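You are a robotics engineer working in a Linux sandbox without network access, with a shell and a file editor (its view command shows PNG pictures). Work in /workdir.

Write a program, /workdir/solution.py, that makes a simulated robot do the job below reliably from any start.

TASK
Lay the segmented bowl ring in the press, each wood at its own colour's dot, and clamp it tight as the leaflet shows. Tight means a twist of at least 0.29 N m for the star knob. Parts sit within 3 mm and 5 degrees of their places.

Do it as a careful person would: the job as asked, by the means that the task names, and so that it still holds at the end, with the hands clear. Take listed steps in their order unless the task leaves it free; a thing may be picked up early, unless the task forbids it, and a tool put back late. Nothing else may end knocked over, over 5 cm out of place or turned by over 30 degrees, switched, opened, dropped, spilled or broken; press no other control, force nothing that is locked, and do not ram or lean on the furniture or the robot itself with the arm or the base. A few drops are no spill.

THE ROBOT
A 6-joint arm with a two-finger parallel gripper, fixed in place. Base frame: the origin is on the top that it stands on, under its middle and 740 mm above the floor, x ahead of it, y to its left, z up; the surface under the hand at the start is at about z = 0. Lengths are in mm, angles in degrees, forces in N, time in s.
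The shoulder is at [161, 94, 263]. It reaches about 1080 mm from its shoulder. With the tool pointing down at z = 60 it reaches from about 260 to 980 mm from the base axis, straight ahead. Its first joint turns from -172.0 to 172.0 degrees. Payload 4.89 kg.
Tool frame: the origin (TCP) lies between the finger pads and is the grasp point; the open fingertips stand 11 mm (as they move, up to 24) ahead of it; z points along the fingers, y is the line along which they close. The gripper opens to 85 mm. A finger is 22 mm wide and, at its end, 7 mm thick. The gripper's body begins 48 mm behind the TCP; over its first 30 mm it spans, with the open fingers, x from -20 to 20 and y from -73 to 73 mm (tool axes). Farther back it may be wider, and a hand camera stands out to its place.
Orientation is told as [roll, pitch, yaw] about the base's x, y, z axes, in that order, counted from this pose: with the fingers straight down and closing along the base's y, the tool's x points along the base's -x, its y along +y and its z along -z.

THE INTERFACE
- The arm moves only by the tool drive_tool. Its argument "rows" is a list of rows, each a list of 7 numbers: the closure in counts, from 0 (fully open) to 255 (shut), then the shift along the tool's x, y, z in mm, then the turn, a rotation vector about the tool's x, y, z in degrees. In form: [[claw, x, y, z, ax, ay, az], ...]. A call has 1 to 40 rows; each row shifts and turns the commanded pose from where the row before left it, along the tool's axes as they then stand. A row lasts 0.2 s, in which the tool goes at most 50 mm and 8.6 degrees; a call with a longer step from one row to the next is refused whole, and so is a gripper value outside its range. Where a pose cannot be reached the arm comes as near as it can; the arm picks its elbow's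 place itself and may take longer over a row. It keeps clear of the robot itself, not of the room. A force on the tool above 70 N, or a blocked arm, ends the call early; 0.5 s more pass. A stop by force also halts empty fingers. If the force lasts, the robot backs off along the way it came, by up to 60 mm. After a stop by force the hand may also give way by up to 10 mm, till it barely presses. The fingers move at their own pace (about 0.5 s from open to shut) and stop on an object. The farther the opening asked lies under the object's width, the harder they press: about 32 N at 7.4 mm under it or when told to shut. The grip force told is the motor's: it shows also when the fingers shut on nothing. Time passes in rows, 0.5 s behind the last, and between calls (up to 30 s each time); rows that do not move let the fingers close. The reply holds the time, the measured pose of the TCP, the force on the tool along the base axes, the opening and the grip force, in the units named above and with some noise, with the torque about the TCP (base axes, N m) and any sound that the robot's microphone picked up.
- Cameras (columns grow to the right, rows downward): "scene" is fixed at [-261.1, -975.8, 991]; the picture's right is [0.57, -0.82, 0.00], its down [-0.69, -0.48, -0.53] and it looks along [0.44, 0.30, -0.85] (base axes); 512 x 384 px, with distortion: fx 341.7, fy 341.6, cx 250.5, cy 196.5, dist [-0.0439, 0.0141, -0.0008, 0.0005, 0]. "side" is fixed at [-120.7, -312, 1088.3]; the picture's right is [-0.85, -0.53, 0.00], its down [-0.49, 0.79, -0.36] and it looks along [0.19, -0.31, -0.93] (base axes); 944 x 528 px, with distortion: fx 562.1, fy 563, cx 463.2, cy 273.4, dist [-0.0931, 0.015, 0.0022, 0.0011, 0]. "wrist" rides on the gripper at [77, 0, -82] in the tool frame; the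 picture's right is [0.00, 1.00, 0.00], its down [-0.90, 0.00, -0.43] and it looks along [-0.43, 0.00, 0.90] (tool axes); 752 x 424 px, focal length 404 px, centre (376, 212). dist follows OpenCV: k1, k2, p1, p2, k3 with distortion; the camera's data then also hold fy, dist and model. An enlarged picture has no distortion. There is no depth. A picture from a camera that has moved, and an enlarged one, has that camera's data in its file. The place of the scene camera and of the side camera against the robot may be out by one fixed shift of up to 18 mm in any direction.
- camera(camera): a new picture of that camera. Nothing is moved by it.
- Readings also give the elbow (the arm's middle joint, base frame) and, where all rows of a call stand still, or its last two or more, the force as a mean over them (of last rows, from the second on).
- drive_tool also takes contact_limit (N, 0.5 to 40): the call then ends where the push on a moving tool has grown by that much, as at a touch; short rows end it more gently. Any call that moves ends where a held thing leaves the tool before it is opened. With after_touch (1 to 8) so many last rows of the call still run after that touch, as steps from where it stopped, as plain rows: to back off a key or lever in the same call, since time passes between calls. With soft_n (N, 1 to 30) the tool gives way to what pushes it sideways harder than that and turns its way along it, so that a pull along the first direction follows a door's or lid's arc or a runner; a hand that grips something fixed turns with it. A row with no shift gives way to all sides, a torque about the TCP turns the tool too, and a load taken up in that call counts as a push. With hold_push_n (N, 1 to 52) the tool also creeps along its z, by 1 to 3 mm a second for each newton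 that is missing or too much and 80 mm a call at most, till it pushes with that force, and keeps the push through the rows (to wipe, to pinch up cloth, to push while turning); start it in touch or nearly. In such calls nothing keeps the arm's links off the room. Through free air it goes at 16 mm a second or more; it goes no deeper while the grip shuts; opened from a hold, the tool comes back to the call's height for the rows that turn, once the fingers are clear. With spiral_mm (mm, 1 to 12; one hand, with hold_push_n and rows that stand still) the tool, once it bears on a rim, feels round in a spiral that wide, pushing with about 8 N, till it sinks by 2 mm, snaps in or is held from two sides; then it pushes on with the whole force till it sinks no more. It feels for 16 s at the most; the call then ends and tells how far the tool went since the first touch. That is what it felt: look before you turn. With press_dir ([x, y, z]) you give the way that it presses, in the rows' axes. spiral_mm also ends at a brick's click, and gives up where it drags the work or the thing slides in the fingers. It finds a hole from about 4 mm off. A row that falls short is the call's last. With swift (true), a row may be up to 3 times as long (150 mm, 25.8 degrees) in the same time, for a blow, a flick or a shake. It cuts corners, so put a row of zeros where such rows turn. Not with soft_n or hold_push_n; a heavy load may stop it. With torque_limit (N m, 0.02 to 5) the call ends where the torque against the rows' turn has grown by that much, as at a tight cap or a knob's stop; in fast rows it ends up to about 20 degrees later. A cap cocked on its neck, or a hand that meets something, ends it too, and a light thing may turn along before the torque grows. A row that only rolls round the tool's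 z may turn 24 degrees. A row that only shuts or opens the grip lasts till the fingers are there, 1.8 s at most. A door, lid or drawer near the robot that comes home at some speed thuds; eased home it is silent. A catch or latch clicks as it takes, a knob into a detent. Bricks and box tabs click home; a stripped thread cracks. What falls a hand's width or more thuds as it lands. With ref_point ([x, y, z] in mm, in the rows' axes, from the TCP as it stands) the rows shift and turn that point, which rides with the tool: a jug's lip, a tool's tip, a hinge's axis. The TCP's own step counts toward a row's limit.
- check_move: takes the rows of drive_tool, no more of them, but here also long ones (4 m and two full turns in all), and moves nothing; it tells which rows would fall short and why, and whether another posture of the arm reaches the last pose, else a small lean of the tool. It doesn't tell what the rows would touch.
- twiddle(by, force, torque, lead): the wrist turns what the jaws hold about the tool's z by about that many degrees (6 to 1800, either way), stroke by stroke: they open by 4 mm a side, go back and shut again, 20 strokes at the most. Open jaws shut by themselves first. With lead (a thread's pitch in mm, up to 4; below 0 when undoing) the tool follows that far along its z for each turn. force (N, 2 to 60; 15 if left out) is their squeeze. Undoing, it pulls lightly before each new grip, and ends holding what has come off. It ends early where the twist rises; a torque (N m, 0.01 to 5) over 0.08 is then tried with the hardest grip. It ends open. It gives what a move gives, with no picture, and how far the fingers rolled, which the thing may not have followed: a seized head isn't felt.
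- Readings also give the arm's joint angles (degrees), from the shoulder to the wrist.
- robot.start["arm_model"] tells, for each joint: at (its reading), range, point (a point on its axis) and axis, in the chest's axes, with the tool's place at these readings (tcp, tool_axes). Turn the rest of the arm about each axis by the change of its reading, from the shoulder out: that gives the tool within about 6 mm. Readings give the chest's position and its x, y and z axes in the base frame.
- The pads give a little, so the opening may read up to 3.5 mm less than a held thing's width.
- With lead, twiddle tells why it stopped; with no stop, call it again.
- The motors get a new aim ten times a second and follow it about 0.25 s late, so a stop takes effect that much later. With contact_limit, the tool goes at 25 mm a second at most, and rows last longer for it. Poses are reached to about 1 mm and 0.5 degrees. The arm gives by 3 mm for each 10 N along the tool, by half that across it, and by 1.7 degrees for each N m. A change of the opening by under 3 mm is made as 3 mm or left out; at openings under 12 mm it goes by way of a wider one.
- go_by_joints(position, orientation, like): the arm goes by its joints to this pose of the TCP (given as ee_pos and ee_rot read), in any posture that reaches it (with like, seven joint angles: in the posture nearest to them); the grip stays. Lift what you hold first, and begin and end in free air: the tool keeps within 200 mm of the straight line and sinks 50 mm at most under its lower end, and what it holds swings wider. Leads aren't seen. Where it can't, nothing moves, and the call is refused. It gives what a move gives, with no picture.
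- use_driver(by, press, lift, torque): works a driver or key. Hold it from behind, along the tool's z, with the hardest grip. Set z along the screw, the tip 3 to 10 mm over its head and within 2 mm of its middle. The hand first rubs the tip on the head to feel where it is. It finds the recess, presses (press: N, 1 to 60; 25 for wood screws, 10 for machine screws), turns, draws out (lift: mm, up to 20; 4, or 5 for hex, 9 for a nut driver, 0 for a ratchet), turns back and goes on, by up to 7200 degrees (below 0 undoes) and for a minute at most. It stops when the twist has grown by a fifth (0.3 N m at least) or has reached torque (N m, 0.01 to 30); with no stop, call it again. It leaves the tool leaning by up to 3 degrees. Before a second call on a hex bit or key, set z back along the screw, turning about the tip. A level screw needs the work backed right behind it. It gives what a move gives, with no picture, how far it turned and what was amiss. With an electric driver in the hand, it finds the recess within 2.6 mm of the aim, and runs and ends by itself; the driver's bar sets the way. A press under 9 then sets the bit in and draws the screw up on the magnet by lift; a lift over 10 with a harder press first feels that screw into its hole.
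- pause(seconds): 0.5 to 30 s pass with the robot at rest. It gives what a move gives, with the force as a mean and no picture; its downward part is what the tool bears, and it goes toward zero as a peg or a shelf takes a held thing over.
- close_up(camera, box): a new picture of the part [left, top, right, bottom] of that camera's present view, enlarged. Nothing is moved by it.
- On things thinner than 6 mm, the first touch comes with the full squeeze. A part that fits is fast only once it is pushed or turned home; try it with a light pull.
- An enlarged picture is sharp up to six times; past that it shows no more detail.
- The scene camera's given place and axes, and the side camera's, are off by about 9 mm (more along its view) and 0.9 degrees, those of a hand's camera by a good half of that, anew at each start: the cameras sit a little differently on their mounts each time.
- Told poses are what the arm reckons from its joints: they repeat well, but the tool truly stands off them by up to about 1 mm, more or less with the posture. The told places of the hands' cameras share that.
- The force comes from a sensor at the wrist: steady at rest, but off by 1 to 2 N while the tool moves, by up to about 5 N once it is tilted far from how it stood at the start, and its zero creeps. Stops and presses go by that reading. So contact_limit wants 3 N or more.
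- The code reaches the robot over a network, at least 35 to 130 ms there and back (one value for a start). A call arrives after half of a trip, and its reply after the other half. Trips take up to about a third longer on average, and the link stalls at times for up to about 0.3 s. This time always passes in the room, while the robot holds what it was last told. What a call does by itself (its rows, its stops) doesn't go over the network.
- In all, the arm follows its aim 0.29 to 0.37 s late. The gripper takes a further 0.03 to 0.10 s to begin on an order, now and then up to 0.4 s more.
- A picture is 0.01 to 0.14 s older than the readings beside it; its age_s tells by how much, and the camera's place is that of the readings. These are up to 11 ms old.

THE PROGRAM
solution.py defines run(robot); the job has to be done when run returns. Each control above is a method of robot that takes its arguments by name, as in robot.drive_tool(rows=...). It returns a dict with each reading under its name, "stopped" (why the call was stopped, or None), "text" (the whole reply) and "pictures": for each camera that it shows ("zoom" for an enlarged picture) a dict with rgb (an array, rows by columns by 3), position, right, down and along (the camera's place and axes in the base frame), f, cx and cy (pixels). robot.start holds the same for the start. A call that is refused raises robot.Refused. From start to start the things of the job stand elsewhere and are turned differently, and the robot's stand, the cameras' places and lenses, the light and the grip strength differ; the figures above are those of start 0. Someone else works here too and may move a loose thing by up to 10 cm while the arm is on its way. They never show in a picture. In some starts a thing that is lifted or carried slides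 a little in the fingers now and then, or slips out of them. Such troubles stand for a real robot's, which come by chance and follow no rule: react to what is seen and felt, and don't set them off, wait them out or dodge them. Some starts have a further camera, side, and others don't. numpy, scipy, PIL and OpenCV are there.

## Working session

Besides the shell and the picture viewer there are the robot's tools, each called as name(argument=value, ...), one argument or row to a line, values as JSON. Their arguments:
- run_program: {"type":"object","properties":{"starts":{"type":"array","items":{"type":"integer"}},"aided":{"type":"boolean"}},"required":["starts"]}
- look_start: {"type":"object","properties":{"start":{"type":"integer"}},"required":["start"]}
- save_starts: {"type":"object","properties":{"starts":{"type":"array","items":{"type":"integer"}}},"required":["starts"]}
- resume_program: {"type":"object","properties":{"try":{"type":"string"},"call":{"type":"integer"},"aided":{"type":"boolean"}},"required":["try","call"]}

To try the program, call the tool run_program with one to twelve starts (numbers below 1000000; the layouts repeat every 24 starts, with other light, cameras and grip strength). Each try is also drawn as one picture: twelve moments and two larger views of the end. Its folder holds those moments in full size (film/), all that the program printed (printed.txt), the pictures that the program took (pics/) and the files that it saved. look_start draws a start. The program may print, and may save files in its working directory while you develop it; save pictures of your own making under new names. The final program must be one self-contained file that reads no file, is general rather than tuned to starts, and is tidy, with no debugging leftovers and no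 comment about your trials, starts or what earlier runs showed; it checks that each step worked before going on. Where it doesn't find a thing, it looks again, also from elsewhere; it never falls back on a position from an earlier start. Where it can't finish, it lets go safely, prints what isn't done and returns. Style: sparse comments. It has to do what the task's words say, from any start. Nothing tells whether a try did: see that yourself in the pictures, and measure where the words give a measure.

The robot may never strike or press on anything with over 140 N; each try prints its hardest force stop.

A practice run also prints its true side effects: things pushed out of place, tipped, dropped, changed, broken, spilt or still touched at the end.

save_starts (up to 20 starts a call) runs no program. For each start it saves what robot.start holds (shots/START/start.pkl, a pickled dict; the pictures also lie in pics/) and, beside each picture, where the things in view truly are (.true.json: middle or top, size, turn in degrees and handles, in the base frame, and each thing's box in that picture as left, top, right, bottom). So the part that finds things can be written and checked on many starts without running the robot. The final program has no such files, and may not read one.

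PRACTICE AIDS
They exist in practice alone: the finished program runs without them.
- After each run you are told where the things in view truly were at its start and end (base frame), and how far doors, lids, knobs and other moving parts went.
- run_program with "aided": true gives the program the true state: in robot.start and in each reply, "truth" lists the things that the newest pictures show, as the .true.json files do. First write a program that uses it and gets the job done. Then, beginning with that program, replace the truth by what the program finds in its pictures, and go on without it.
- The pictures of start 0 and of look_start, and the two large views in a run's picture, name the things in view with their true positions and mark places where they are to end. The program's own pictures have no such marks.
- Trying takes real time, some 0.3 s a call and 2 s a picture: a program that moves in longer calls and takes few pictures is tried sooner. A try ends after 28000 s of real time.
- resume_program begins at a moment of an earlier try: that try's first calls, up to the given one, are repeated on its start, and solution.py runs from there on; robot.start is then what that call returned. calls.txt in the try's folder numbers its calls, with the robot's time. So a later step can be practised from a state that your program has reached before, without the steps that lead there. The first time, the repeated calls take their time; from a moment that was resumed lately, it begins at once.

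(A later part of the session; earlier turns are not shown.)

```bash
cd /workdir; cat src/e_parts.py src/f_room.py
```

```text
class Shape:
    """A rigid shape, as points along its edges with their directions and the normals of the two faces there."""

    def __init__(self, size, edges, core, hidden=()):
        self.size, self.core = np.array(size, float), np.array(core, float)
        self.points, self.tangents, self.faces = (np.concatenate(part) for part in zip(*edges))
        self.skin = np.array([*self.points, *hidden])

    def match(self, view, p, R, blur, wood=None):
        """How well the picture shows the shape at each of the poses, from 0 to about 1."""
        rays = np.einsum("bi,bij->bj", view.p - p, R)[:, None] - self.points
        facing = (np.einsum("bni,nfi->bnf", rays, self.faces) > 0).sum(axis=2)
        used = facing.any(axis=0)
        place = lambda local: view.project(p[:, None] + local @ R.transpose(0, 2, 1))
        facing, points = facing[:, used], self.points[used]
        pixels = place(points)
        along = place(points + self.tangents[used]) - pixels
        length = np.linalg.norm(along, axis=2) + 1e-9
        across = along[..., ::-1] * [1, -1] / length[..., None]
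        across *= np.sign(dot(across, place(points + self.faces[used].sum(axis=1)) - pixels))[..., None]
        across *= max(blur * view.scale(p[0]), 0.9)
        seen = np.minimum(view.at(view.open, pixels + across), view.at(view.open, pixels - across))
        outer, inner = view.at(view.smooth, pixels + across), view.at(view.smooth, pixels - across)
        step = np.linalg.norm((outer - inner)[..., :3], axis=2) / ((outer + inner)[..., 3] / 2 + 1)
        edge = step / (step + 0.15)
        outline, crease = (facing == 1) * length, (facing == 2) * length * (0.4 if blur < 1.2 else 0.0)
        if wood is not None:
            within, beyond = view.at(view.woods[wood], pixels - across), view.at(view.woods[wood], pixels + across)
            edge = np.where(facing == 1, 0.6 * edge + 0.4 * (within - beyond), edge)
        weight = outline + crease
        score = (weight * seen * edge).sum(axis=1) / (weight * (0.75 * seen + 0.25)).sum(axis=1)
        if wood is not None:
            core = place(self.core)
            visible = view.at(view.open, core)
            score *= ((view.at(view.woods[wood], core) * visible).sum(axis=1) + 0.1) / (visible.sum(axis=1) + 0.2)
        return score


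def lathe(profile, count, lobes=0.0):
    """Edges of a round body, from its profile as (radius, height) going up the outside and into the hole."""
    angles = np.arange(count) * 360.0 / count
    out, sway = heading(angles), np.radians(6 * angles)[:, None]
    profile, edges = np.array(profile, float), []
    normals = unit(np.diff(profile, axis=0))[:, ::-1] * [1, -1]
    for (radius, height), faces in zip(profile[1:-1], zip(normals[:-1], normals[1:])):
        wave = lobes if radius > 20 else 0.0
        tangents = unit(np.cross(UP, out) * radius - out * 6 * wave * np.sin(sway))
        sideways = np.cross(tangents, UP)
        edges.append((out * (radius + wave * np.cos(sway)) + height * UP, tangents,
                      np.stack([sideways * r + UP * z for r, z in faces], 1)))
    return edges


def segment_shape():
    slant, half = (SEG_LONG - SEG_SHORT) / 2 / SEG_DEPTH, SEG_HEIGHT / 2

    def level(inset, z):
        x = SEG_DEPTH / 2 - inset
        return np.array([[sx * x, sy * ((SEG_LONG + SEG_SHORT) / 4 + sx * x * slant - inset), z]
                         for sx, sy in ((1, -1), (1, 1), (-1, 1), (-1, -1))])

    levels = [level(1, -half), level(0, 1 - half), level(0, half - 1), level(1, half)]
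    walls = [unit(np.cross(np.roll(low, -1, 0) - low, high - low)) for low, high in zip(levels, levels[1:])]
    walls = [np.tile(-UP, (4, 1)), *walls, np.tile(UP, (4, 1))]
    lines = [(ring[i - 1], ring[i], walls[k][i - 1], walls[k + 1][i - 1]) for k, ring in enumerate(levels) for i in range(4)]
    lines += [(levels[1][i], levels[2][i], walls[2][i - 1], walls[2][i]) for i in range(4)]
    edges = []
    for a, b, *faces in lines:
        count = round(np.linalg.norm(b - a) / 4.5)
        t = (np.arange(count)[:, None] + 0.5) / count
        edges.append((a + t * (b - a), np.tile(unit(b - a), (count, 1)), np.tile(faces, (count, 1, 1))))
    return Shape((SEG_DEPTH, SEG_LONG, SEG_HEIGHT), edges, list(product((-7, 7), (-12, 0, 12), (-7, 7))))


SEGMENT = segment_shape()
SHAPES = {
    "padauk": SEGMENT, "walnut": SEGMENT, "maple": SEGMENT,
    "disc": Shape((152, 152, 32), lathe([(0, -16), (76, -15.6), (76, -4.4), (0, -4)], 60)
                  + lathe([(23, 0), (23, 15.3), (22.3, 16), (6, 16), (5.4, 15)], 24),
                  55 * heading(np.arange(0, 360, 30.0)) - 4 * UP, hidden=70 * heading(np.arange(0, 360, 30.0)) - 16 * UP),
    "collar": Shape((34, 34, 10), lathe([(0, -5), (16, -5), (17, -4), (17, 4), (16, 5), (0, 5)], 36)
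                    + lathe([(9, 5), (6.4, 5), (5.4, 4), (5.4, 0)], 14), 12 * heading(np.arange(0, 360, 45.0)) + 5 * UP),
    "knob": Shape((50, 50, 24), lathe([(0, 0), (23.4, 0), (23.4, 10), (0, 20)], 48, lobes=1.7)
                  + lathe([(9, 12), (6.5, 12), (5.5, 11)], 12), 14 * heading(np.arange(0, 360, 45.0)) + 11 * UP,
                  hidden=14 * heading(np.arange(0, 360, 20.0)) - 12 * UP),
}
WOODS = ("padauk", "walnut", "maple")
SEGMENT_RESTS = [np.eye(3), turn([0, 90, 0]), turn([0, -90, 0]), turn([-90, 0, 0]) @ turn([0, 0, -15])]


def climb(score, start, spread, blurs, count=260):
    """Cross-entropy search for the best score, which is sharpened from round to round."""
    random = np.random.default_rng(0)
    mean, cover = np.array(start, float), np.diag(np.square(spread))
    for blur in blurs:
        tries = np.vstack([mean, random.multivariate_normal(mean, cover, count)])
        best = tries[np.argsort(-score(tries, blur))[:count // 14]]
        offsets = best - best[:8].mean(axis=0)
        mean, cover = best[:8].mean(axis=0), 0.15 * cover + 1.3 * offsets.T @ offsets / len(best)
    return mean, float(score(mean[None], blurs[-1])[0])


@dataclass(eq=False)
class Part:
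    """A loose part, with the pose of its middle and how well a picture showed it there."""

    kind: str
    p: np.ndarray
    R: np.ndarray
    score: float = 0.0
    scale: float = 0.0

    @property
    def shape(self):
        return SHAPES[self.kind]

    def outline(self):
        return self.p + self.shape.skin @ self.R.T

    def bottom(self):
        return self.outline()[:, 2].min()

    def radius(self):
        return self.shape.size.max() / 2

    def upright(self):
        return abs(self.R[2, 2]) > 0.995

    def overlaps(self, other):
        return apart(self.p, other.p) < 0.45 * (self.shape.size[0] + other.shape.size[0])

    def refit(self, view, freedoms, blurs=(3, 2, 1.5, 1, 0.7, 0.4, 0.3), pull=0.0, colour=True):
        """The best match within the freedoms, each of them a likely (shift, turn) in the base frame."""
        freedoms, wood = np.array(freedoms, float), self.kind if colour and self.kind in WOODS else None

        def poses(x):
            return self.p + x @ freedoms[:, 0], turn(x @ freedoms[:, 1]) @ self.R

        def score(x, blur):
            return self.shape.match(view, *poses(x), blur, wood) - pull * np.linalg.norm(x, axis=1)

        x, best = climb(score, np.zeros(len(freedoms)), np.ones(len(freedoms)), blurs)
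        return Part(self.kind, *poses(x), best + pull * np.linalg.norm(x), view.scale(self.p))


def sliding(shift, spin):
    return [(shift * np.eye(3)[0], 0 * UP), (shift * np.eye(3)[1], 0 * UP), (0 * UP, spin * UP)]


def floating(shift, spin):
    return [(shift * axis, 0 * UP) for axis in np.eye(3)] + [(0 * UP, spin * axis) for axis in np.eye(3)]


def fit_segment(view, wood, seed, rest, floor=0.0):
    """The best pose near the seed for a segment that rests on one of its faces."""
    height = floor - (SEGMENT.points @ rest.T)[:, 2].min()
    seed = view.p + (seed - view.p) * (height - view.p[2]) / (seed[2] - view.p[2])
    yaws, places = np.arange(0, 360, 15.0), grid(seed, 5, 5, height).reshape(-1, 3)
    p, R = np.repeat(places, len(yaws), 0), np.tile(turn(yaws[:, None] * UP) @ rest, (len(places), 1, 1))
    scores = SEGMENT.match(view, p, R, 4.0, wood).reshape(len(places), -1)
    by_yaw = scores.max(axis=0)
    tops = [k for k in np.argsort(-by_yaw) if by_yaw[k] >= max(by_yaw[k - 1], by_yaw[(k + 1) % len(yaws)])]
    starts = [Part(wood, places[scores[:, k].argmax()], R[k]) for k in tops[:3] if by_yaw[k] > 0.6 * by_yaw.max()]
    fits = [part.refit(view, sliding(2.5, 7), (3, 2, 1.5, 1)) for part in starts]
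    return max(fits, key=lambda part: part.score).refit(view, sliding(0.5, 1.5), (0.7, 0.4, 0.3))


def segment_seeds(view, middle, half):
    points = grid(middle, half, 2.5, SEG_HEIGHT / 2)
    seen = view.sees(points)
    for wood in WOODS:
        image = view.sample(view.woods[wood], points) * seen
        around = ring_mean(image, seen, 2.5, 38, 48)[0]
        score = cv2.GaussianBlur(image, (0, 0), 3.2) - 0.8 * around
        yield from ((wood, points[i]) for i in peaks(score, 0.42, 11))


def round_seeds(view, kind, middle, half):
    """Places where the edges of a top view run round the part's rim and its hole."""
    radius, z, pitch = {"disc": (76, 12, 2.5), "collar": (17, 10, 1.25), "knob": (23, 21, 1.5)}[kind]
    points = grid(middle, half, pitch, z)
    top = cv2.GaussianBlur(view.sample(view.log, points), (0, 0), 0.8)
    seen = cv2.erode(view.sees(points).astype(np.float32), np.ones((5, 5)))
    slope = (cv2.Sobel(top, -1, 0, 1) + 1j * cv2.Sobel(top, -1, 1, 0)) / 8
    lines = seen * (slope**2).sum(axis=2) / ((np.abs(slope) ** 2).sum(axis=2) + 0.002)
    score = 0.0
    for r, width, weight in ((radius, 2.5 if kind == "knob" else pitch, 1.0), (5.5, pitch, 0.5 * (kind != "disc"))):
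        n = int(r / pitch) + 4
        offset = (np.arange(-n, n + 1)[:, None] + 1j * np.arange(-n, n + 1)) * pitch + 1e-6
        ring = np.abs(np.abs(offset) - r) <= width
        kernel = ring * (offset / np.abs(offset)) ** 2 / ring.sum()
        score = score + weight * sum(cv2.filter2D(np.float32(part(lines)), -1, np.float32(part(kernel)))
                                     for part in (np.real, np.imag))
    return [(score[i], at_height(points[i], SHAPES[kind].size[2] / 2)) for i in peaks(score, 0.2, 15)]


def fit_round(view, kind, seed):
    yaws = (0, 20, 40) if kind == "knob" else (0,)
    fits = [Part(kind, seed, turn(yaw * UP)).refit(view, sliding(2, 6 * (kind == "knob")), (2, 1.5, 1, 0.7, 0.4, 0.3))
            for yaw in yaws]
    return max(fits, key=lambda part: part.score)


def best_segment(view, wood, seed, floors=(0.0,), sure=0.6):
    """Segments stand upright unless the picture clearly shows them on another face."""
    best = max((fit_segment(view, wood, seed, SEGMENT_RESTS[0], floor) for floor in floors), key=lambda part: part.score)
    if 0.25 < best.score < sure:
        fallen = max((fit_segment(view, wood, seed, rest, floor) for rest in SEGMENT_RESTS[1:] for floor in floors),
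                     key=lambda part: part.score)
        if fallen.score > best.score + 0.04:
            return fallen
    return best


def find_parts(view, kinds, middle, half):
    """The loose parts that the picture shows within a square of the table."""
    found = []

    def keep(part, least):
        if part.score > least and view.sees(part.outline()).mean() > 0.7:
            if not any(part.overlaps(other) for other in found):
                found.append(part)

    for kind, least in (("disc", 0.35), ("knob", 0.6), ("collar", 0.75)):
        for strength, seed in round_seeds(view, kind, middle, half)[:6] if kind in kinds else ():
            core = seed + SHAPES[kind].core
            core = core[view.sees(core)]
            if strength > least and len(core):
                wooden = view.sample(view.coloured, core).mean()
                if wooden > 0.6 if kind == "disc" else wooden < 0.5:
                    keep(fit_round(view, kind, seed), 0.45)
    for wood, seed in segment_seeds(view, middle, half):
        if wood in kinds and all(apart(seed, other.p) > other.shape.size[0] / 2 for other in found):
            keep(best_segment(view, wood, seed), 0.46)
    return found


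def solid(*faces):
    """A convex solid, from (normal, point) pairs, as a fixed number of planes."""
    planes = [[*normal, -normal @ point] for normal, point in faces]
    return np.array(planes + planes[:1] * (13 - len(planes)))


def post(middle, radius, top, yaw=0.0, sides=12):
    normals = heading(yaw + np.arange(sides) * 360 / sides)
    return solid((UP, top * UP), *((n, middle + radius * n) for n in normals))


@lru_cache(200)
def part_solids(part):
    if part.kind in WOODS:
        ends = [(heading(s * 105.0), np.array([SEG_DEPTH / 2, s * SEG_LONG / 2, 0])) for s in (1, -1)]
        flats = [(s * np.eye(3)[i], s * SEGMENT.size / 2) for s in (1, -1) for i in (0, 2)]
        return [solid(*((part.R @ n, part.p + part.R @ q) for n, q in ends + flats))]
    top = part.outline()[:, 2].max()
    if part.kind == "disc":
        return [post(part.p, 76, top - 20), post(part.p, 23, top)]
    return [post(part.p, part.radius(), top)]


def hand_spheres(opening):
    """Spheres (x, y, z, radius) round the fingers, the gripper and its camera, with a margin."""
    half, tip = opening / 2, finger_reach(opening)
    knee, spheres = min(half + 22, 66), []
    for side in (1, -1):
        spheres += [(x, side * (half + y), tip - back, 1.5) for x in np.linspace(-11, 11, 6)
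                    for y, back in ((0, 0), (7, 0), (13, 6), (13, 20), (0, 14))]
        spheres += [(x, side * y, z, 14) for x in (-9, 9)
                    for y, z in ((half + 5, tip - 38), (knee, tip - 48), ((knee + 58) / 2, (tip - 120) / 2), (58, -72))]
    spheres += [(0, 0, z, 48) for z in range(-78, -230, -28)]
    return np.array(spheres + [(82, 0, -92, 38), (55, 0, -112, 30)], float)


class Leaflet:
    """The leaning leaflet behind the press, found as the bright sheet at one of the plate's sides."""

    def __init__(self, views, press):
        across, up = np.linspace(-0.47, 0.47, 18) * LEAFLET_WIDTH, np.linspace(0.05, 0.7, 8)
        slope = np.array([LEAFLET_RUN, 0, LEAFLET_HEIGHT])
        rim = np.array([(0, y, 0) for y in across] + [t * slope + (0, s * LEAFLET_WIDTH / 2, 0) for s in (1, -1) for t in up])
        inward = np.array([unit(slope)] * len(across) + [(0, -s, 0) for s in (1, -1) for _ in up])
        outward = np.array([(-1, 0, 0)] * len(across) + [(0, s, 0) for s in (1, -1) for _ in up])

        def place(x):
            R = turn(x[..., 2:] * UP)
            return press.centre + x[..., :1] * R[..., 0] + x[..., 1:2] * R[..., 1], R

        def score(x, blur):
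            p, R = place(x)
            within, beyond = (p[:, None] + (rim + blur * way) @ R.transpose(0, 2, 1) for way in (inward, outward))
            total = count = 0.0
            for view in views:
                seen = view.sees(within) & view.sees(beyond)
                step = view.sample(view.log[..., 2], within) - view.sample(view.log[..., 2], beyond)
                total, count = total + (seen * np.clip(step, -0.2, 0.3)).sum(axis=1), count + seen.sum(axis=1)
            return total / (count + 2 * len(rim)) / 0.3

        tries = np.array([(a, y, press.yaw + side + yaw) for a in range(135, 300, 15) for y in range(-240, 241, 30)
                          for side in range(0, 360, 90) for yaw in (-6, 0, 6)], float)
        x, self.score = climb(score, tries[score(tries, 18).argmax()], (10, 20, 3), (14, 10, 8, 6, 4, 4, 3))
        self.p, self.R = place(x)
        self.ahead = max(heading(press.bearings()[::3]), key=lambda way: way @ self.R[:, 0])

    def corners(self, margin):
        side = [(-margin, 0), (LEAFLET_RUN - margin, LEAFLET_HEIGHT + margin), (LEAFLET_DEPTH, LEAFLET_HEIGHT), (LEAFLET_DEPTH, 0)]
        return self.p + np.array([(x, s * (LEAFLET_WIDTH / 2 + margin), z) for x, z in side for s in (1, -1)]) @ self.R.T

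    def solids(self):
        """The leaflet, and the wall that is taken to stand right behind it."""
        ahead, left = self.R[:, 0], self.R[:, 1]
        face = unit(UP * LEAFLET_RUN - ahead * LEAFLET_HEIGHT)
        ends = [(s * left, self.p + s * (LEAFLET_WIDTH / 2 + 1) * left) for s in (1, -1)]
        return [solid((face, self.p + 2 * face), (UP, (LEAFLET_HEIGHT + 8) * UP), *ends),
                solid((-self.ahead, max(self.corners(0), key=lambda p: p @ self.ahead) - 8 * self.ahead))]


class Room:
    """What is known of the table: the press, the leaflet, the loose parts and other people's things."""

    def __init__(self, kin):
        self.kin = kin
        self.press = self.leaflet = self.clutter = self.area = None
        self.parts, self.placed = [], {}

    def solids(self, without):
        found = [solid((UP, 0 * UP))]
        if self.press:
            centre, yaw = self.press.centre, self.press.yaw
            found += [post(centre, PLATE_HALF, PLATE_TOP, yaw, 4), post(centre, 96, FENCE_TOP, yaw),
                      post(centre, ROD_RADIUS + 8, ROD_TOP + 2)]
        if self.leaflet:
            found += self.leaflet.solids()
        return found + [s for part in [*self.parts, *self.placed.values()] if part is not without for s in part_solids(part)]

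    def distance(self, points, without=None, table=True):
        """How far, at least, the points are from all that is known."""
        flat = points.reshape(-1, 3).astype(np.float32)
        least = np.full(len(flat), np.inf, np.float32)
        for planes in np.array(self.solids(without)[0 if table else 1:], np.float32):
            least = np.minimum(least, (planes[:, :3] @ flat.T + planes[:, 3:]).max(axis=0))
        if self.clutter is not None:
            corner, pitch, gaps = self.clutter
            beside = map_coordinates(gaps, (flat[:, :2] - corner).T / pitch, order=1, mode="nearest")
            least = np.minimum(least, np.maximum(beside, flat[:, 2] - CLUTTER_HEIGHT))
        return least.reshape(points.shape[:-1])

    def clearance(self, p, R, spheres, without=None):
        """The least gap round the hand and the arm at each pose; far below zero where it is out of reach."""
        ok, arm = self.kin.solve(p, R)
        points = np.concatenate([p[:, None] + spheres[:, :3] @ R.transpose(0, 2, 1), arm], 1)
        gaps = self.distance(points, without) - np.r_[spheres[:, 3], np.full(arm.shape[1], ARM_RADIUS)]
        return np.where(ok, gaps.min(axis=1), -1000.0)

    def detours(self, start, goal, laden):
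        """Lists of stops from start to goal, the shortest first; a load stays low and off the press where it can."""
        (p0, _), (p1, _) = start, goal
        centre = self.press.centre if self.press else (p0 + p1) / 2
        vias = [(p0 + p1) / 2, *(centre + r * heading(a) for r in (125, 240) for a in range(0, 360, 45))]
        heights = [min(p0[2], p1[2]) + 16, *(max(p0[2], p1[2]) + np.array([0, 30, 70, 140, 240]))]
        options = [([], 1.0)]
        for via, z, lift, square in product(vias, heights, (0, 1), (0, 1)):
            if (not lift or z > p0[2] + 1) and (not square or abs(z - p1[2]) > 1):
                last = at_height(p1, z) if z > p1[2] else at_height(via, p1[2])
                points = [at_height(p0, z)] * lift + [at_height(via, z)] + [last] * square
                options += [(points, delay) for delay in (1.0, 8.0, 0.12)]

        def cost(option):
            points = np.array([p0, *option[0], p1])
            lengths, middles = np.linalg.norm(np.diff(points, axis=0), axis=1), (points[1:] + points[:-1]) / 2
            over = np.linalg.norm((middles - centre)[:, :2], axis=1) < 130
            return lengths @ (1 + laden * (middles[:, 2] / 100 + over)) + 15 * len(points) + 150 * (option[1] != 1)

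        return (self.kin.stops(start, points, goal, delay) for points, delay in sorted(options, key=cost)[:500])

    def routes(self, start, goal, spheres, laden):
        """Routes that keep a margin from everything, except near their ends where there is less room."""
        ends, axes = map(np.array, zip(start, goal))
        gaps = self.clearance(ends, axes, spheres)

        def is_free(*stops):
            p, R = self.kin.path(stops, 14.0)
            least = np.clip((gaps - 1 + 0.15 * np.linalg.norm(p[:, None] - ends, axis=2)).min(axis=1), -25, MARGIN)
            return all((self.clearance(p[part], R[part], spheres) >= least[part]).all()
                       for part in (slice(None, None, 5), slice(None)))

        for leaving, coming in product((0, 1), repeat=2):
            first, last = backed(start, 90 * leaving), backed(goal, 90 * coming)
            if gaps[1] >= 0 and (not leaving or is_free(start, first)) and (not coming or is_free(goal, last)):
                yield from ([first] * leaving + stops + [goal] * coming
                            for stops in self.detours(first, last, laden) if is_free(first, *stops))

    def mask(self, view):
        view.hide(self.leaflet.corners(6))
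        view.hide(self.press.corners())
        view.hide(self.press.centre + np.array([100 * heading(a) + 45 * UP for a in range(0, 360, 30)]))

    def notice(self, view, middle, half):
        """Brings the loose parts up to date within a square of the table; returns those that this picture fixed."""
        kinds = [kind for kind in SHAPES if kind not in self.placed]
        unmasked = view.open.copy()
        self.mask(view)
        seen, unseen = find_parts(view, kinds, middle, half), []
        view.open = unmasked
        for old in self.parts:
            if np.abs(old.p - middle)[:2].max() > half or view.sees(old.outline()).mean() < 0.8:
                unseen.append(old)
                continue
            twins = [part for part in seen if part.kind == old.kind and apart(part.p, old.p) < 8]
            again = twins[0] if twins else old.refit(view, sliding(2, 4 * (old.kind not in ("disc", "collar"))))
            if again.scale < 0.8 * old.scale and again.score > 0.25:
                unseen.append(old)
            elif again.score > 0.42 and not twins:
                seen.append(again)
        self.parts = []
        for part in sorted(seen + unseen, key=lambda part: -part.score - 0.1 * part.scale):
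            if not any(part.overlaps(other) for other in self.parts):
                self.parts.append(part)
        return seen

    def map_clutter(self, views):
        """Coloured things that are no part of the job; their height isn't seen, so they count as tall."""
        pitch = 5.0
        points = grid(self.press.centre, 800, pitch, 10.0)
        seen = np.array([view.sees(points) for view in views])
        coloured = np.array([view.sample(view.coloured, points) > 0.5 for view in views])
        taken = (seen & coloured).sum(axis=0) > 0.7 * seen.sum(axis=0)
        for part in self.parts:
            taken &= np.linalg.norm((points - part.p)[..., :2], axis=2) > part.radius() + 14
        taken = cv2.morphologyEx(taken.astype(np.uint8), cv2.MORPH_CLOSE, np.ones((3, 3)))
        _, labels, stats, _ = cv2.connectedComponentsWithStats(cv2.morphologyEx(taken, cv2.MORPH_OPEN, np.ones((2, 2))))
        taken = (labels > 0) & (stats[labels, cv2.CC_STAT_AREA] * pitch**2 > 2500)
        gaps = cv2.distanceTransform((~taken).astype(np.uint8), cv2.DIST_L2, 5) * pitch
        self.clutter = (points[0, 0, :2], pitch, gaps - pitch)

    def free_spots(self, part):
        """Roomy places on the table, between things that were seen to stand on it, the best first."""
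        points = grid(self.press.centre, 600, 20, 5.0).reshape(-1, 3)
        inside = np.array([cv2.pointPolygonTest(self.area, (x, y), True) for x, y, _ in points.tolist()])
        points = points[inside > part.radius() - 15]
        room = self.distance(points, part, table=False) - part.radius()
        high = self.distance(points + 110 * UP, part, table=False)
        reach = np.linalg.norm((points - self.kin.root)[:, :2], axis=1)
        cost = (np.linalg.norm(points - part.p, axis=1) + 8 * np.maximum(45 - room, 0) + 3 * np.maximum(90 - high, 0)
                + 5 * np.maximum(np.abs(reach - 590) - 190, 0))
        spots = []
        for k in np.argsort(cost):
            if room[k] > 12 and len(spots) < 5 and all(apart(points[k], spot) > 45 for spot in spots):
                spots.append(at_height(points[k], part.shape.size[2] / 2))
        return spots
```

run_program(
  starts=[32,36,37,44],
  aided=true,
)

```text
start 32: the program ran to its end; ended at 572 s after 347 calls; force stops 0; side effects: none; picture: runs/017_start32/film.png
truly, at the start (base frame, mm): maple segment middle [253.0, -750.0, 11.0], turned 102.0 degrees; walnut segment middle [60.0, -706.0, 11.0], turned -121.0 degrees; maple segment middle [456.0, -753.0, 11.0], turned 3.0 degrees; padauk segment middle [433.0, -685.0, 11.0], turned 106.0 degrees; maple segment middle [320.0, -661.0, 11.0], turned -144.0 degrees; walnut segment middle [176.0, -887.0, 11.0], turned -111.0 degrees; maple segment middle [309.0, -775.0, 11.0], turned 5.0 degrees; padauk segment middle [100.0, -501.0, 11.0], turned -46.0 degrees; maple segment middle [127.0, -573.0, 11.0], turned 155.0 degrees; walnut segment middle [128.0, -808.0, 11.0], turned -134.0 degrees; maple segment middle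 [380.0, -753.0, 11.0], turned 29.0 degrees; padauk segment middle [440.0, -850.0, 11.0], turned -12.0 degrees; pressure disc middle [344.0, -187.0, 16.0], turned -172.0 degrees; steel collar middle [196.0, -285.0, 5.0], turned 78.0 degrees; star knob middle [90.0, -384.0, 12.0], turned -22.0 degrees
truly, at the end (base frame, mm): maple segment middle [300.0, -417.0, 29.0], turned 90.0 degrees; walnut segment middle [338.0, -552.0, 29.0], turned -59.0 degrees; maple segment middle [299.0, -562.0, 29.0], turned -90.0 degrees; padauk segment middle [264.0, -427.0, 29.0], turned 120.0 degrees; maple segment middle [236.0, -526.0, 29.0], turned -150.0 degrees; walnut segment middle [336.0, -427.0, 29.0], turned 60.0 degrees; maple segment middle [364.0, -525.0, 29.0], turned -29.0 degrees; padauk segment middle [373.0, -489.0, 29.0], turned 1.0 degrees; maple segment middle [238.0, -453.0, 29.0], turned 150.0 degrees; walnut segment middle [227.0, -490.0, 29.0], turned 180.0 degrees; maple segment middle [363.0, -452.0, 29.0], turned 30.0 degrees; padauk segment middle [263.0, -552.0, 29.0], turned -120.0 degrees; pressure disc middle [300.0, -490.0, 56.0], turned 158.0 degrees; steel collar middle [301.0, -490.0, 77.0], turned 78.0 degrees; star knob middle [300.0, -490.0, 94.0], turned -40.0 degrees; segment press leaflet middle [583.0, -451.0, 133.0], turned -91.0 degrees
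end: tight=True placed=15 t=572s calls=347 pics=55 cpu=84

start 36: the program ran to its end; ended at 529 s after 330 calls; force stops 0; side effects: none; picture: runs/017_start36/film.png
truly, at the start (base frame, mm): maple segment middle [280.0, -765.0, 11.0], turned 94.0 degrees; walnut segment middle [173.0, -692.0, 11.0], turned 141.0 degrees; maple segment middle [347.0, -754.0, 11.0], turned -86.0 degrees; padauk segment middle [427.0, -632.0, 11.0], turned 63.0 degrees; maple segment middle [349.0, -621.0, 11.0], turned 20.0 degrees; walnut segment middle [204.0, -819.0, 11.0], turned 156.0 degrees; maple segment middle [417.0, -712.0, 11.0], turned -37.0 degrees; padauk segment middle [83.0, -561.0, 11.0], turned 107.0 degrees; maple segment middle [131.0, -460.0, 11.0], turned -47.0 degrees; walnut segment middle [130.0, -866.0, 11.0], turned -51.0 degrees; maple segment middle [455.0, -820.0, 11.0], turned 69.0 degrees; padauk segment middle [328.0, -860.0, 11.0], turned -28.0 degrees; pressure disc middle [314.0, -156.0, 16.0], turned 3.0 degrees; steel collar middle [128.0, -303.0, 5.0], turned 12.0 degrees; star knob middle [223.0, -280.0, 12.0], turned -170.0 degrees
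truly, at the end (base frame, mm): maple segment middle [300.0, -366.0, 29.0], turned 90.0 degrees; walnut segment middle [227.0, -440.0, 29.0], turned -180.0 degrees; maple segment middle [300.0, -513.0, 29.0], turned -90.0 degrees; padauk segment middle [373.0, -440.0, 29.0], turned 0.0 degrees; maple segment middle [364.0, -404.0, 29.0], turned 30.0 degrees; walnut segment middle [338.0, -377.0, 29.0], turned 60.0 degrees; maple segment middle [237.0, -476.0, 29.0], turned -149.0 degrees; padauk segment middle [263.0, -376.0, 29.0], turned 120.0 degrees; maple segment middle [364.0, -477.0, 29.0], turned -30.0 degrees; walnut segment middle [337.0, -503.0, 29.0], turned -60.0 degrees; maple segment middle [237.0, -403.0, 29.0], turned 150.0 degrees; padauk segment middle [264.0, -503.0, 29.0], turned -120.0 degrees; pressure disc middle [300.0, -440.0, 56.0], turned -27.0 degrees; steel collar middle [300.0, -440.0, 77.0], turned 43.0 degrees; star knob middle [300.0, -440.0, 94.0], turned 174.0 degrees; segment press leaflet middle [587.0, -457.0, 133.0], turned -90.0 degrees
end: tight=True placed=15 t=529s calls=330 pics=54 cpu=71

start 37: the program ran to its end; ended at 459 s after 348 calls; force stops 0; side effects: sr seg11 is still touched; picture: runs/017_start37/film.png
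truly, at the start (base frame, mm): maple segment middle [213.0, -714.0, 11.0], turned -113.0 degrees; walnut segment middle [188.0, -658.0, 11.0], turned -86.0 degrees; maple segment middle [340.0, -779.0, 11.0], turned -84.0 degrees; padauk segment middle [408.0, -643.0, 11.0], turned 26.0 degrees; maple segment middle [350.0, -609.0, 11.0], turned -30.0 degrees; walnut segment middle [210.0, -807.0, 11.0], turned 57.0 degrees; maple segment middle [374.0, -711.0, 11.0], turned -29.0 degrees; padauk segment middle [47.0, -635.0, 11.0], turned 26.0 degrees; maple segment middle [283.0, -650.0, 11.0], turned 152.0 degrees; walnut segment middle [82.0, -833.0, 11.0], turned -24.0 degrees; maple segment middle [544.0, -830.0, 11.0], turned 107.0 degrees; padauk segment middle [339.0, -847.0, 11.0], turned 175.0 degrees; pressure disc middle [409.0, -192.0, 16.0], turned 150.0 degrees; steel collar middle [114.0, -253.0, 5.0], turned 106.0 degrees
truly, at the end (base frame, mm): maple segment middle [301.0, -513.0, 29.0], turned -89.0 degrees; walnut segment middle [337.0, -503.0, 29.0], turned -59.0 degrees; maple segment middle [237.0, -477.0, 29.0], turned -150.0 degrees; padauk segment middle [373.0, -440.0, 29.0], turned 0.0 degrees; maple segment middle [364.0, -476.0, 29.0], turned -30.0 degrees; walnut segment middle [336.0, -377.0, 29.0], turned 60.0 degrees; maple segment middle [363.0, -403.0, 29.0], turned 30.0 degrees; padauk segment middle [265.0, -376.0, 29.0], turned 120.0 degrees; maple segment middle [237.0, -404.0, 29.0], turned 150.0 degrees; walnut segment middle [227.0, -440.0, 29.0], turned 180.0 degrees; maple segment middle [542.0, -830.0, 47.0], turned 92.0 degrees; padauk segment middle [265.0, -504.0, 29.0], turned -119.0 degrees; pressure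 disc middle [409.0, -192.0, 16.0], turned 150.0 degrees; steel collar middle [114.0, -253.0, 5.0], turned 106.0 degrees; star knob middle [246.0, -117.0, 12.0], turned -20.0 degrees; segment press leaflet middle [559.0, -548.0, 133.0], turned -94.0 degrees
Not finished: there is no free spot for the maple part.
Traceback (most recent call last):
  File "solution.py", line 1416, in run
    try: _run(_Spy(robot))
         ~~~~^^^^^^^^^^^^^
  File "solution.py", line 1330, in run
    job.withdraw()
    ~~~~~~~~~~~~^^
  File "solution.py", line 1320, in withdraw
    self.set_down()
    ~~~~~~~~~~~~~^^
  File "solution.py", line 1355, in g
    try: r = f(self, *a, **k)
             ~^^^^^^^^^^^^^^^
  File "solution.py", line 1230, in set_down
    raise Trouble(f"there is no free spot for the {hold.part.kind} part")
<run_path>.Trouble: there is no free spot for the maple part

end: tight=False placed=11 t=459s calls=348 pics=57 cpu=142

start 44: the program ran to its end; ended at 752 s after 418 calls; force stops 0; side effects: none; picture: runs/017_start44/film.png
truly, at the start (base frame, mm): maple segment middle [769.0, -443.0, 11.0], turned 100.0 degrees; walnut segment middle [613.0, -571.0, 11.0], turned 120.0 degrees; maple segment middle [900.0, -365.0, 11.0], turned -167.0 degrees; padauk segment middle [893.0, -276.0, 11.0], turned -89.0 degrees; maple segment middle [834.0, -326.0, 11.0], turned 31.0 degrees; walnut segment middle [895.0, -570.0, 11.0], turned 10.0 degrees; maple segment middle [901.0, -439.0, 11.0], turned 47.0 degrees; padauk segment middle [684.0, -483.0, 11.0], turned 107.0 degrees; maple segment middle [754.0, -367.0, 11.0], turned -17.0 degrees; walnut segment middle [740.0, -551.0, 11.0], turned -15.0 degrees; maple segment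 middle [876.0, -491.0, 11.0], turned 108.0 degrees; padauk segment middle [1025.0, -406.0, 11.0], turned 115.0 degrees; pressure disc middle [370.0, -47.0, 16.0], turned 132.0 degrees; steel collar middle [487.0, -132.0, 5.0], turned 115.0 degrees; star knob middle [587.0, -25.0, 12.0], turned -59.0 degrees; green pencil middle [300.0, 66.0, 86.0], turned 135.0 degrees
truly, at the end (base frame, mm): maple segment middle [613.0, -188.0, 29.0], turned 134.0 degrees; walnut segment middle [612.0, -290.0, 29.0], turned -136.0 degrees; maple segment middle [594.0, -258.0, 29.0], turned -166.0 degrees; padauk segment middle [685.0, -310.0, 29.0], turned -74.0 degrees; maple segment middle [735.0, -220.0, 29.0], turned 16.0 degrees; walnut segment middle [646.0, -169.0, 29.0], turned 105.0 degrees; maple segment middle [717.0, -291.0, 29.0], turned -44.0 degrees; padauk segment middle [716.0, -188.0, 29.0], turned 46.0 degrees; maple segment middle [644.0, -310.0, 29.0], turned -105.0 degrees; walnut segment middle [736.0, -257.0, 29.0], turned -14.0 degrees; maple segment middle [683.0, -169.0, 29.0], turned 75.0 degrees; padauk segment middle [594.0, -220.0, 29.0], turned 164.0 degrees; pressure disc middle [665.0, -241.0, 56.0], turned 128.0 degrees; steel collar middle [665.0, -240.0, 77.0], turned 115.0 degrees; star knob middle [665.0, -240.0, 94.0], turned -96.0 degrees; segment press leaflet middle [890.0, -41.0, 133.0], turned -44.0 degrees
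padauk: the part wasn't gripped
maple: the part slipped out
end: tight=True placed=15 t=752s calls=418 pics=63 cpu=114
```

```bash
cd /workdir; for s in 32 36 44; do echo == $s; tail -n 16 runs/017_start$s/log.txt | cut -c1-170; done; echo == 37; tail -n 32 runs/017_start37/log.txt | cut -c1-260
```

```text
== 32
[314 516s]   turn [299.7, -489.8, 112.4] F [0.1, -0.6, -0.1] T [-0.02, -0.01, 0.01] 49.2 320
[321 531s]   turn [299.8, -490.0, 111.7] F [-0.5, -0.2, 0.0] T [-0.13, 0.04, -0.02] 48.8 320
[328 545s]   turn [299.9, -490.2, 110.1] F [0.1, 0.1, 0.2] T [0.24, -0.47, 0.05] 50.0 320
[335 560s] STOP stopped in row 14: the torque grew by the amount asked; the commanded pose is now the measured one [299.8, -489.9, 108.9] 49.2
[335 560s]   turn [299.8, -489.9, 108.9] F [-0.6, 0.1, 0.2] T [-0.02, 0.01, -0.13] 49.2 320
[336 561s]   turn [299.8, -489.9, 108.9] F [0.2, 0.1, 0.0] T [-0.06, 0.01, 0.15] 49.2 4
[337 562s]   turn [299.8, -489.9, 108.9] F [0.5, -0.3, 0.1] T [0.08, -0.1, 0.19] 49.2 4
[338 563s]   turn [299.8, -489.9, 108.9] F [-0.2, -0.6, -0.4] T [0.05, -0.12, 0.14] 49.2 4
[339 564s]   turn [299.8, -489.9, 108.9] F [-0.9, -0.9, 0.6] T [0.15, -0.09, 0.2] 49.2 4
[340 565s]   turn [299.8, -490.0, 108.8] F [0.0, 0.9, 0.3] T [-0.13, 0.09, 0.3] 49.2 4
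[341 566s]   turn [299.8, -490.0, 108.8] F [-0.3, 1.4, 0.7] T [-0.01, -0.2, 0.25] 49.2 4
[342 567s]   turn [299.8, -490.0, 108.8] F [-0.3, -1.6, 0.2] T [0.03, 0.04, 0.35] 49.2 4
[343 568s]   turn [299.8, -490.0, 108.8] F [0.4, -1.6, -0.3] T [0.34, 0.04, 0.39] 49.2 4
[344 569s]   turn [299.8, -490.0, 108.8] F [-0.4, 0.6, 0.0] T [-0.38, -0.02, 0.38] 49.2 4
[345 570s]   turn [299.9, -490.0, 108.8] F [-0.5, 0.7, 0.3] T [-0.21, 0.0, 0.49] 49.2 4
[346 571s] tighten -> None 
== 36
[309 501s]   turn [299.9, -439.9, 109.1] F [0.1, -0.6, 0.1] T [0.0, -0.02, 0.04] 49.7 320
[316 516s] STOP stopped in row 15: the torque grew by the amount asked; the commanded pose is now the measured one [300.2, -440.0, 108.0] 49.7
[316 516s]   turn [300.2, -440.0, 108.0] F [0.5, 0.0, -0.8] T [0.0, -0.06, -0.11] 49.7 320
[317 516s]   turn [300.2, -440.0, 108.0] F [0.0, 0.1, -0.1] T [0.0, 0.02, 0.14] 49.7 4
[318 517s]   turn [300.2, -439.9, 108.0] F [0.1, 0.4, 0.8] T [0.07, 0.05, 0.16] 49.7 4
[319 518s]   turn [300.2, -439.9, 108.0] F [0.1, 0.0, 0.1] T [0.06, 0.06, 0.17] 49.7 4
[320 519s]   turn [300.2, -439.9, 108.0] F [-0.6, 0.2, 0.5] T [0.14, 0.0, 0.21] 49.7 4
[321 520s]   turn [300.2, -439.9, 108.0] F [-0.3, 0.7, 1.1] T [0.0, 0.0, 0.25] 49.7 4
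[322 521s]   turn [300.2, -439.9, 108.0] F [-0.2, 0.2, 0.4] T [0.04, 0.02, 0.27] 49.7 4
[323 522s]   turn [300.2, -439.9, 108.0] F [0.0, 0.2, 0.0] T [-0.1, 0.01, 0.31] 49.7 4
[324 523s]   turn [300.3, -439.9, 108.0] F [0.2, -0.2, 0.5] T [0.03, 0.04, 0.18] 49.1 4
[325 524s]   turn [300.3, -439.9, 108.0] F [0.0, 0.4, 0.9] T [0.05, 0.08, 0.3] 48.4 4
[326 525s]   turn [300.4, -439.9, 108.0] F [0.1, 0.7, -0.1] T [-0.09, 0.02, 0.36] 48.4 4
[327 526s]   turn [300.4, -440.0, 108.0] F [0.3, -0.4, 0.3] T [0.06, 0.04, 0.42] 48.4 4
[328 526s]   turn [300.5, -440.0, 108.0] F [-0.1, 0.0, -0.5] T [-0.07, 0.01, 0.46] 48.4 4
[329 528s] tighten -> None 
== 44
[367 646s]   turn [664.3, -241.1, 117.2] F [0.1, -0.3, -0.2] T [0.08, 0.03, 0.07] 49.8 320
[374 662s]   turn [664.3, -241.3, 115.8] F [0.3, -0.2, 0.0] T [0.02, 0.0, 0.04] 49.8 320
[381 681s]   turn [665.0, -241.4, 114.3] F [0.2, -0.7, 0.3] T [0.04, 0.02, 0.05] 48.3 320
[388 698s]   turn [665.1, -241.2, 112.4] F [-0.5, 0.2, -0.1] T [-0.15, -0.03, 0.06] 49.8 320
[395 713s]   turn [665.1, -241.3, 111.8] F [-1.0, 0.5, -0.2] T [-0.6, -0.04, 0.07] 49.8 320
[402 728s]   turn [665.1, -241.4, 110.1] F [0.1, 0.5, 0.3] T [-0.69, 0.26, 0.04] 47.9 320
[409 743s] STOP stopped in row 15: the torque grew by the amount asked; the commanded pose is now the measured one [664.8, -240.8, 109.3] 49.8
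[409 743s]   turn [664.8, -240.8, 109.3] F [-1.4, -0.8, -0.3] T [0.1, -0.05, -0.16] 49.8 320
[410 744s]   turn [664.8, -240.8, 109.2] F [0.1, -1.4, -0.3] T [0.21, -0.02, 0.17] 49.8 4
[411 745s]   turn [664.9, -240.8, 109.2] F [-0.4, -1.2, 0.0] T [0.03, -0.05, 0.21] 49.8 4
[412 746s]   turn [664.9, -240.8, 109.2] F [0.6, -0.3, 0.1] T [-0.02, 0.19, 0.29] 49.8 4
[413 747s]   turn [664.9, -240.8, 109.2] F [1.8, -0.6, 0.0] T [0.13, 0.2, 0.33] 49.8 4
[414 748s]   turn [665.0, -240.9, 109.2] F [1.0, -1.7, -0.1] T [0.27, 0.19, 0.4] 49.8 4
[415 748s]   turn [665.0, -240.9, 109.2] F [-0.9, 0.0, 0.2] T [-0.2, -0.24, 0.42] 49.8 4
[416 750s]   turn [665.0, -240.9, 109.1] F [-2.4, 1.3, 2.4] T [-0.23, -0.02, 0.49] 49.8 4
[417 751s] tighten -> None 
== 37
[332 433s]    fit sight_held 0.49 shift [ 0.4  0.  -1.1] turn [-0.  -0.4  0. ] true-est [-0.4  0.4 -1.1] yaw 0 tilt 1
[333 434s] pick -> None width 24.0
[336 438s] look 56 sight_held_check_hold_insert
[336 438s]    fit sight_held 0.58 shift [ 0.8  0.  -1.6] turn [0. 0. 0.] true-est [-0.4 -0.9 -1. ] yaw -0 tilt 1
[336 438s]    fit sight_held 0.58 shift [ 0.7  0.  -1.5] turn [ 0.  -0.2  0. ] true-est [-0.4 -0.8 -0.9] yaw -0 tilt 1
[339 442s] feel [ 363.3 -403.5   47. ] -> stopped at [ 363.4 -403.6   49.9] F[-0.1  0.2  1.4]
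[339 442s] seat 49.998846448245345 -> -0.09884644824534661 at [ 363.4 -403.6   49.9]
[341 445s] insert -> None 
[344 451s] look 57 approach_work_run
[344 451s] notice -> [maple[ 544.9 -829.9   11. ] y107 s0.50] 
[344 451s] approach maple -> Hold(maple[ 544.9 -829.9   11. ] y107 s0.50 tcp[ 542.6 -829.2   33.6] lean22 w33/49 direct=False) true-est [-0.9 -0.1  0. ] yaw 0 tilt 0
[346 456s] feel [ 542.6 -829.2   33.6] -> None at [ 542.  -829.1   33.7] F[ 0.2 -0.2  0.7]
[348 459s] pick -> None width 24.0
[348 459s] set_down raised Trouble('there is no free spot for the maple part')
[348 459s] set_down raised Trouble('there is no free spot for the maple part')
[348 459s] Traceback (most recent call last):
  File "solution.py", line 1416, in run
    try: _run(_Spy(robot))
         ~~~~^^^^^^^^^^^^^
  File "solution.py", line 1330, in run
    job.withdraw()
    ~~~~~~~~~~~~^^
  File "solution.py", line 1320, in withdraw
    self.set_down()
    ~~~~~~~~~~~~~^^
  File "solution.py", line 1355, in g
    try: r = f(self, *a, **k)
             ~^^^^^^^^^^^^^^^
  File "solution.py", line 1230, in set_down
    raise Trouble(f"there is no free spot for the {hold.part.kind} part")
<run_path>.Trouble: there is no free spot for the maple part
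```

View /workdir/runs/017_start37/film.png

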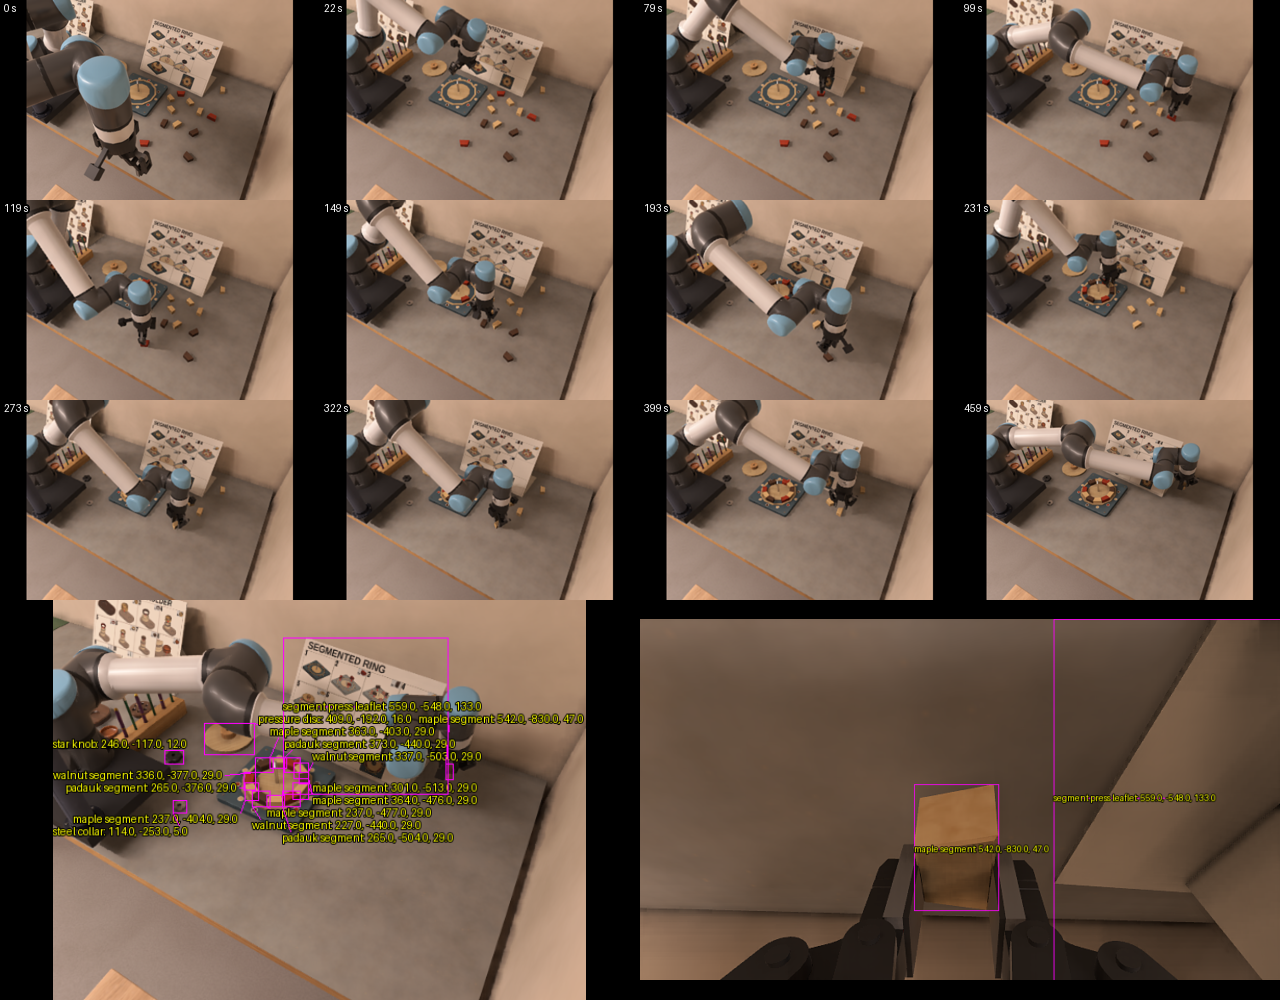

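```bash
cd /workdir/tmp; cat t20.py; cat lib.py | head -60; cat ed.py
```

```text
from lib import *
KIND={'map':'maple','wal':'walnut','pad':'padauk','pre':'disc','ste':'collar','sta':'knob'}
L=pickle.load(open('layouts.pkl','rb'))
W=pickle.load(open('worlds.pkl','rb'))
def world(s, jitter=None):
    st=pickle.load(open(f'/workdir/shots/{s}/start.pkl','rb')); kin=Kinematics(st); c,things=L[s]
    c,yaw,lp,lR=W[s]; c=np.array([round(c[0]/50)*50,round((c[1]+40)/50)*50-40,0.]) if not yaw else c
    press=Press.__new__(Press); press.centre=c; press.yaw=yaw; press.woods=['padauk','maple','walnut','maple']*3
    room=Room(kin); room.press=press
    lf=Leaflet.__new__(Leaflet); lf.R=lR; lf.p=lp; lf.ahead=heading(yaw)
    room.leaflet=lf
    for t in things:
        k=KIND.get(t['name'][:3])
        if k and 'leaflet' not in t['name']: room.parts.append(Part(k,np.array(t['centre']),turn(t['yaw']*UP),0.7,2))
    known=np.concatenate([press.corners(), lf.corners(0)[:2], *(p.outline() for p in room.parts)])
    room.area=cv2.convexHull(known[:,:2].astype(np.float32))
    return room
def dry(room):
    plan=Planner(room); kin=room.kin; p=room.press.centre+300*UP; now=(p,kin.axes(p,-UP,np.array(0.))); out=[]
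    def go(goal,sph,laden):
        nonlocal now
        t=time.time(); r=next(room.routes(now,goal,sph,laden),None); t=time.time()-t
        if r is None: out.append('NOROUTE'); 
        elif t>1.5: out.append(f'({t:.0f}s)')
        if r is not None and laden and hold.part.kind in WOODS and max(s[0][2] for s in r)>125: out.append('^')
        now=goal
    for n in range(40):
        kind=next((k for k in SHAPES if plan.goals(k)),None)
        if not kind: break
        if not any(p.kind==kind for p in room.parts): room.placed[plan.goals(kind)[0][0]]=Part(kind,*plan.goals(kind)[0][1]); out.append('-'); continue
        t=time.time(); hold=next(plan.holds(kind,now),None); t=time.time()-t
        if hold is None: out.append('NOHOLD '+kind+str([p.p for p in room.parts if p.kind==kind])); room.parts.remove(next(p for p in room.parts if p.kind==kind)); continue
        if t>1.5: out.append(f'[{t:.0f}s]')
        go(backed(hold.pose,HOVER),hand_spheres(hold.opening),False); now=raised(hold.pose,LIFT); room.parts.remove(hold.part)
        if hold.direct:
            name,pose=plan.best_goal(hold,plan.goals(kind))[1]
            depth=SEG_HEIGHT if kind in WOODS else ROD_TOP-Part(kind,*pose).bottom()
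            go(raised(hold.tool_for(*pose),depth+13),hold.spheres(),True); room.placed[name]=Part(kind,*pose); now=raised(now,25); out.append(kind[0]+("'" if hold.opening-hold.width<10 else ''))
        else:
            pose=next(plan.rests(hold,now),None)
            if pose is None: out.append('NOREST'); continue
            go(raised(pose,LIFT+10),hold.spheres(),True); part=hold.part_at(*pose); part.score=.7; room.parts.append(part); now=backed(pose,HOVER)
            out.append(f"{kind[0].upper()}{np.degrees(np.arccos(min(1,-hold.pose[1][2,2]))):.0f}/{hold.width:.0f}")
    return out
if __name__=='__main__':
  for s in map(int,sys.argv[1:]):
    t=time.time(); print(s,' '.join(dry(world(s))),f'{time.time()-t:.0f}s',flush=True)
import glob, pickle, sys, time
import numpy as np, cv2
np.set_printoptions(precision=2, suppress=True, linewidth=180)
_src = ''.join(open(f).read() for f in sorted(glob.glob('/workdir/src/[a-z]_*.py')))
open('/workdir/tmp/_all.py','w').write(_src)
exec(compile(_src, '/workdir/tmp/_all.py', 'exec'))
def load(f, mount=None):
    d = pickle.load(open(f, 'rb'))
    rgb = cv2.imdecode(np.frombuffer(d['png'], np.uint8), 1)
    v = View(dict(rgb=rgb, f=d['f'], cx=d['c'][0], cy=d['c'][1], position=[0,0,0], right=[1,0,0], down=[0,1,0], along=[0,0,1]), d['tool'], d['opening'])
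    v.mount(d['mount'] if mount is None else mount); v.meta = d
    return v
def show(view, scale=1):
    im = view.rgb.astype(np.uint8)[..., ::-1].copy()
    return cv2.resize(im, None, fx=scale, fy=scale, interpolation=cv2.INTER_CUBIC) if scale != 1 else im
def poly(im, px, col=(0,255,0), scale=1, closed=True):
    cv2.polylines(im, [np.round(((np.asarray(px)+0.5)*scale-0.5)*16).astype(np.int32)], closed, col, 1, cv2.LINE_AA, 4)
def tile(ims, cols, out='/workdir/tmp/a.png'):
    H=max(i.shape[0] for i in ims); W=max(i.shape[1] for i in ims)
    ims=[np.pad(i,((0,H-i.shape[0]),(0,W-i.shape[1]),(0,0))) for i in ims]
    while len(ims)%cols: ims.append(ims[0]*0)
    cv2.imwrite(out,np.vstack([np.hstack(ims[i:i+cols]) for i in range(0,len(ims),cols)]))
def dataset(s):
    mount, pv = pickle.load(open('/workdir/tmp/cal.pkl','rb'))[s]
    press = Press.__new__(Press); vars(press).update(pv)
    known = pickle.load(open(f'/workdir/runs/008_start{s}/known.pkl','rb'))[0]
    return [load(f, mount) for f in sorted(glob.glob(f'/workdir/runs/008_start{s}/v_*.pkl'))], press, list(known.values())
def overlay(v, part, scale=3, half=190, gamma=0.6, centre=None):
    im=(255*(show(v,scale)/255)**gamma).astype(np.uint8); sh=part.shape
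    rays=(v.p-part.p)@part.R-sh.points; f=(np.einsum('ni,nfi->nf',rays,sh.faces)>0).sum(1)
    for q,k in zip(v.project(part.outline()),f):
        if k: cv2.circle(im,tuple(np.round((q+0.5)*scale-0.5).astype(int).tolist()),1,(0,255,0) if k==1 else (255,128,0),-1)
    c=((v.project(part.p) if centre is None else np.array(centre))*scale).astype(int); im=np.pad(im,((half,half),(half,half),(0,0)))
    c=np.clip(c,0,[im.shape[1]-2*half,im.shape[0]-2*half])
    return im[c[1]:c[1]+2*half,c[0]:c[0]+2*half]
def sub(f,*pairs):
    s=open('/workdir/src/'+f).read()
    for a,b in zip(pairs[::2],pairs[1::2]):
        assert s.count(a)==1,(f,a,s.count(a))
        s=s.replace(a,b)
    open('/workdir/src/'+f,'w').write(s)
def cut(f,start,end,new):
    s=open('/workdir/src/'+f).read()
    assert s.count(start)==1,(f,start,s.count(start))
    i=s.index(start); j=s.index(end,i+1) if end else len(s)
    open('/workdir/src/'+f,'w').write(s[:i]+new+s[j:])
```

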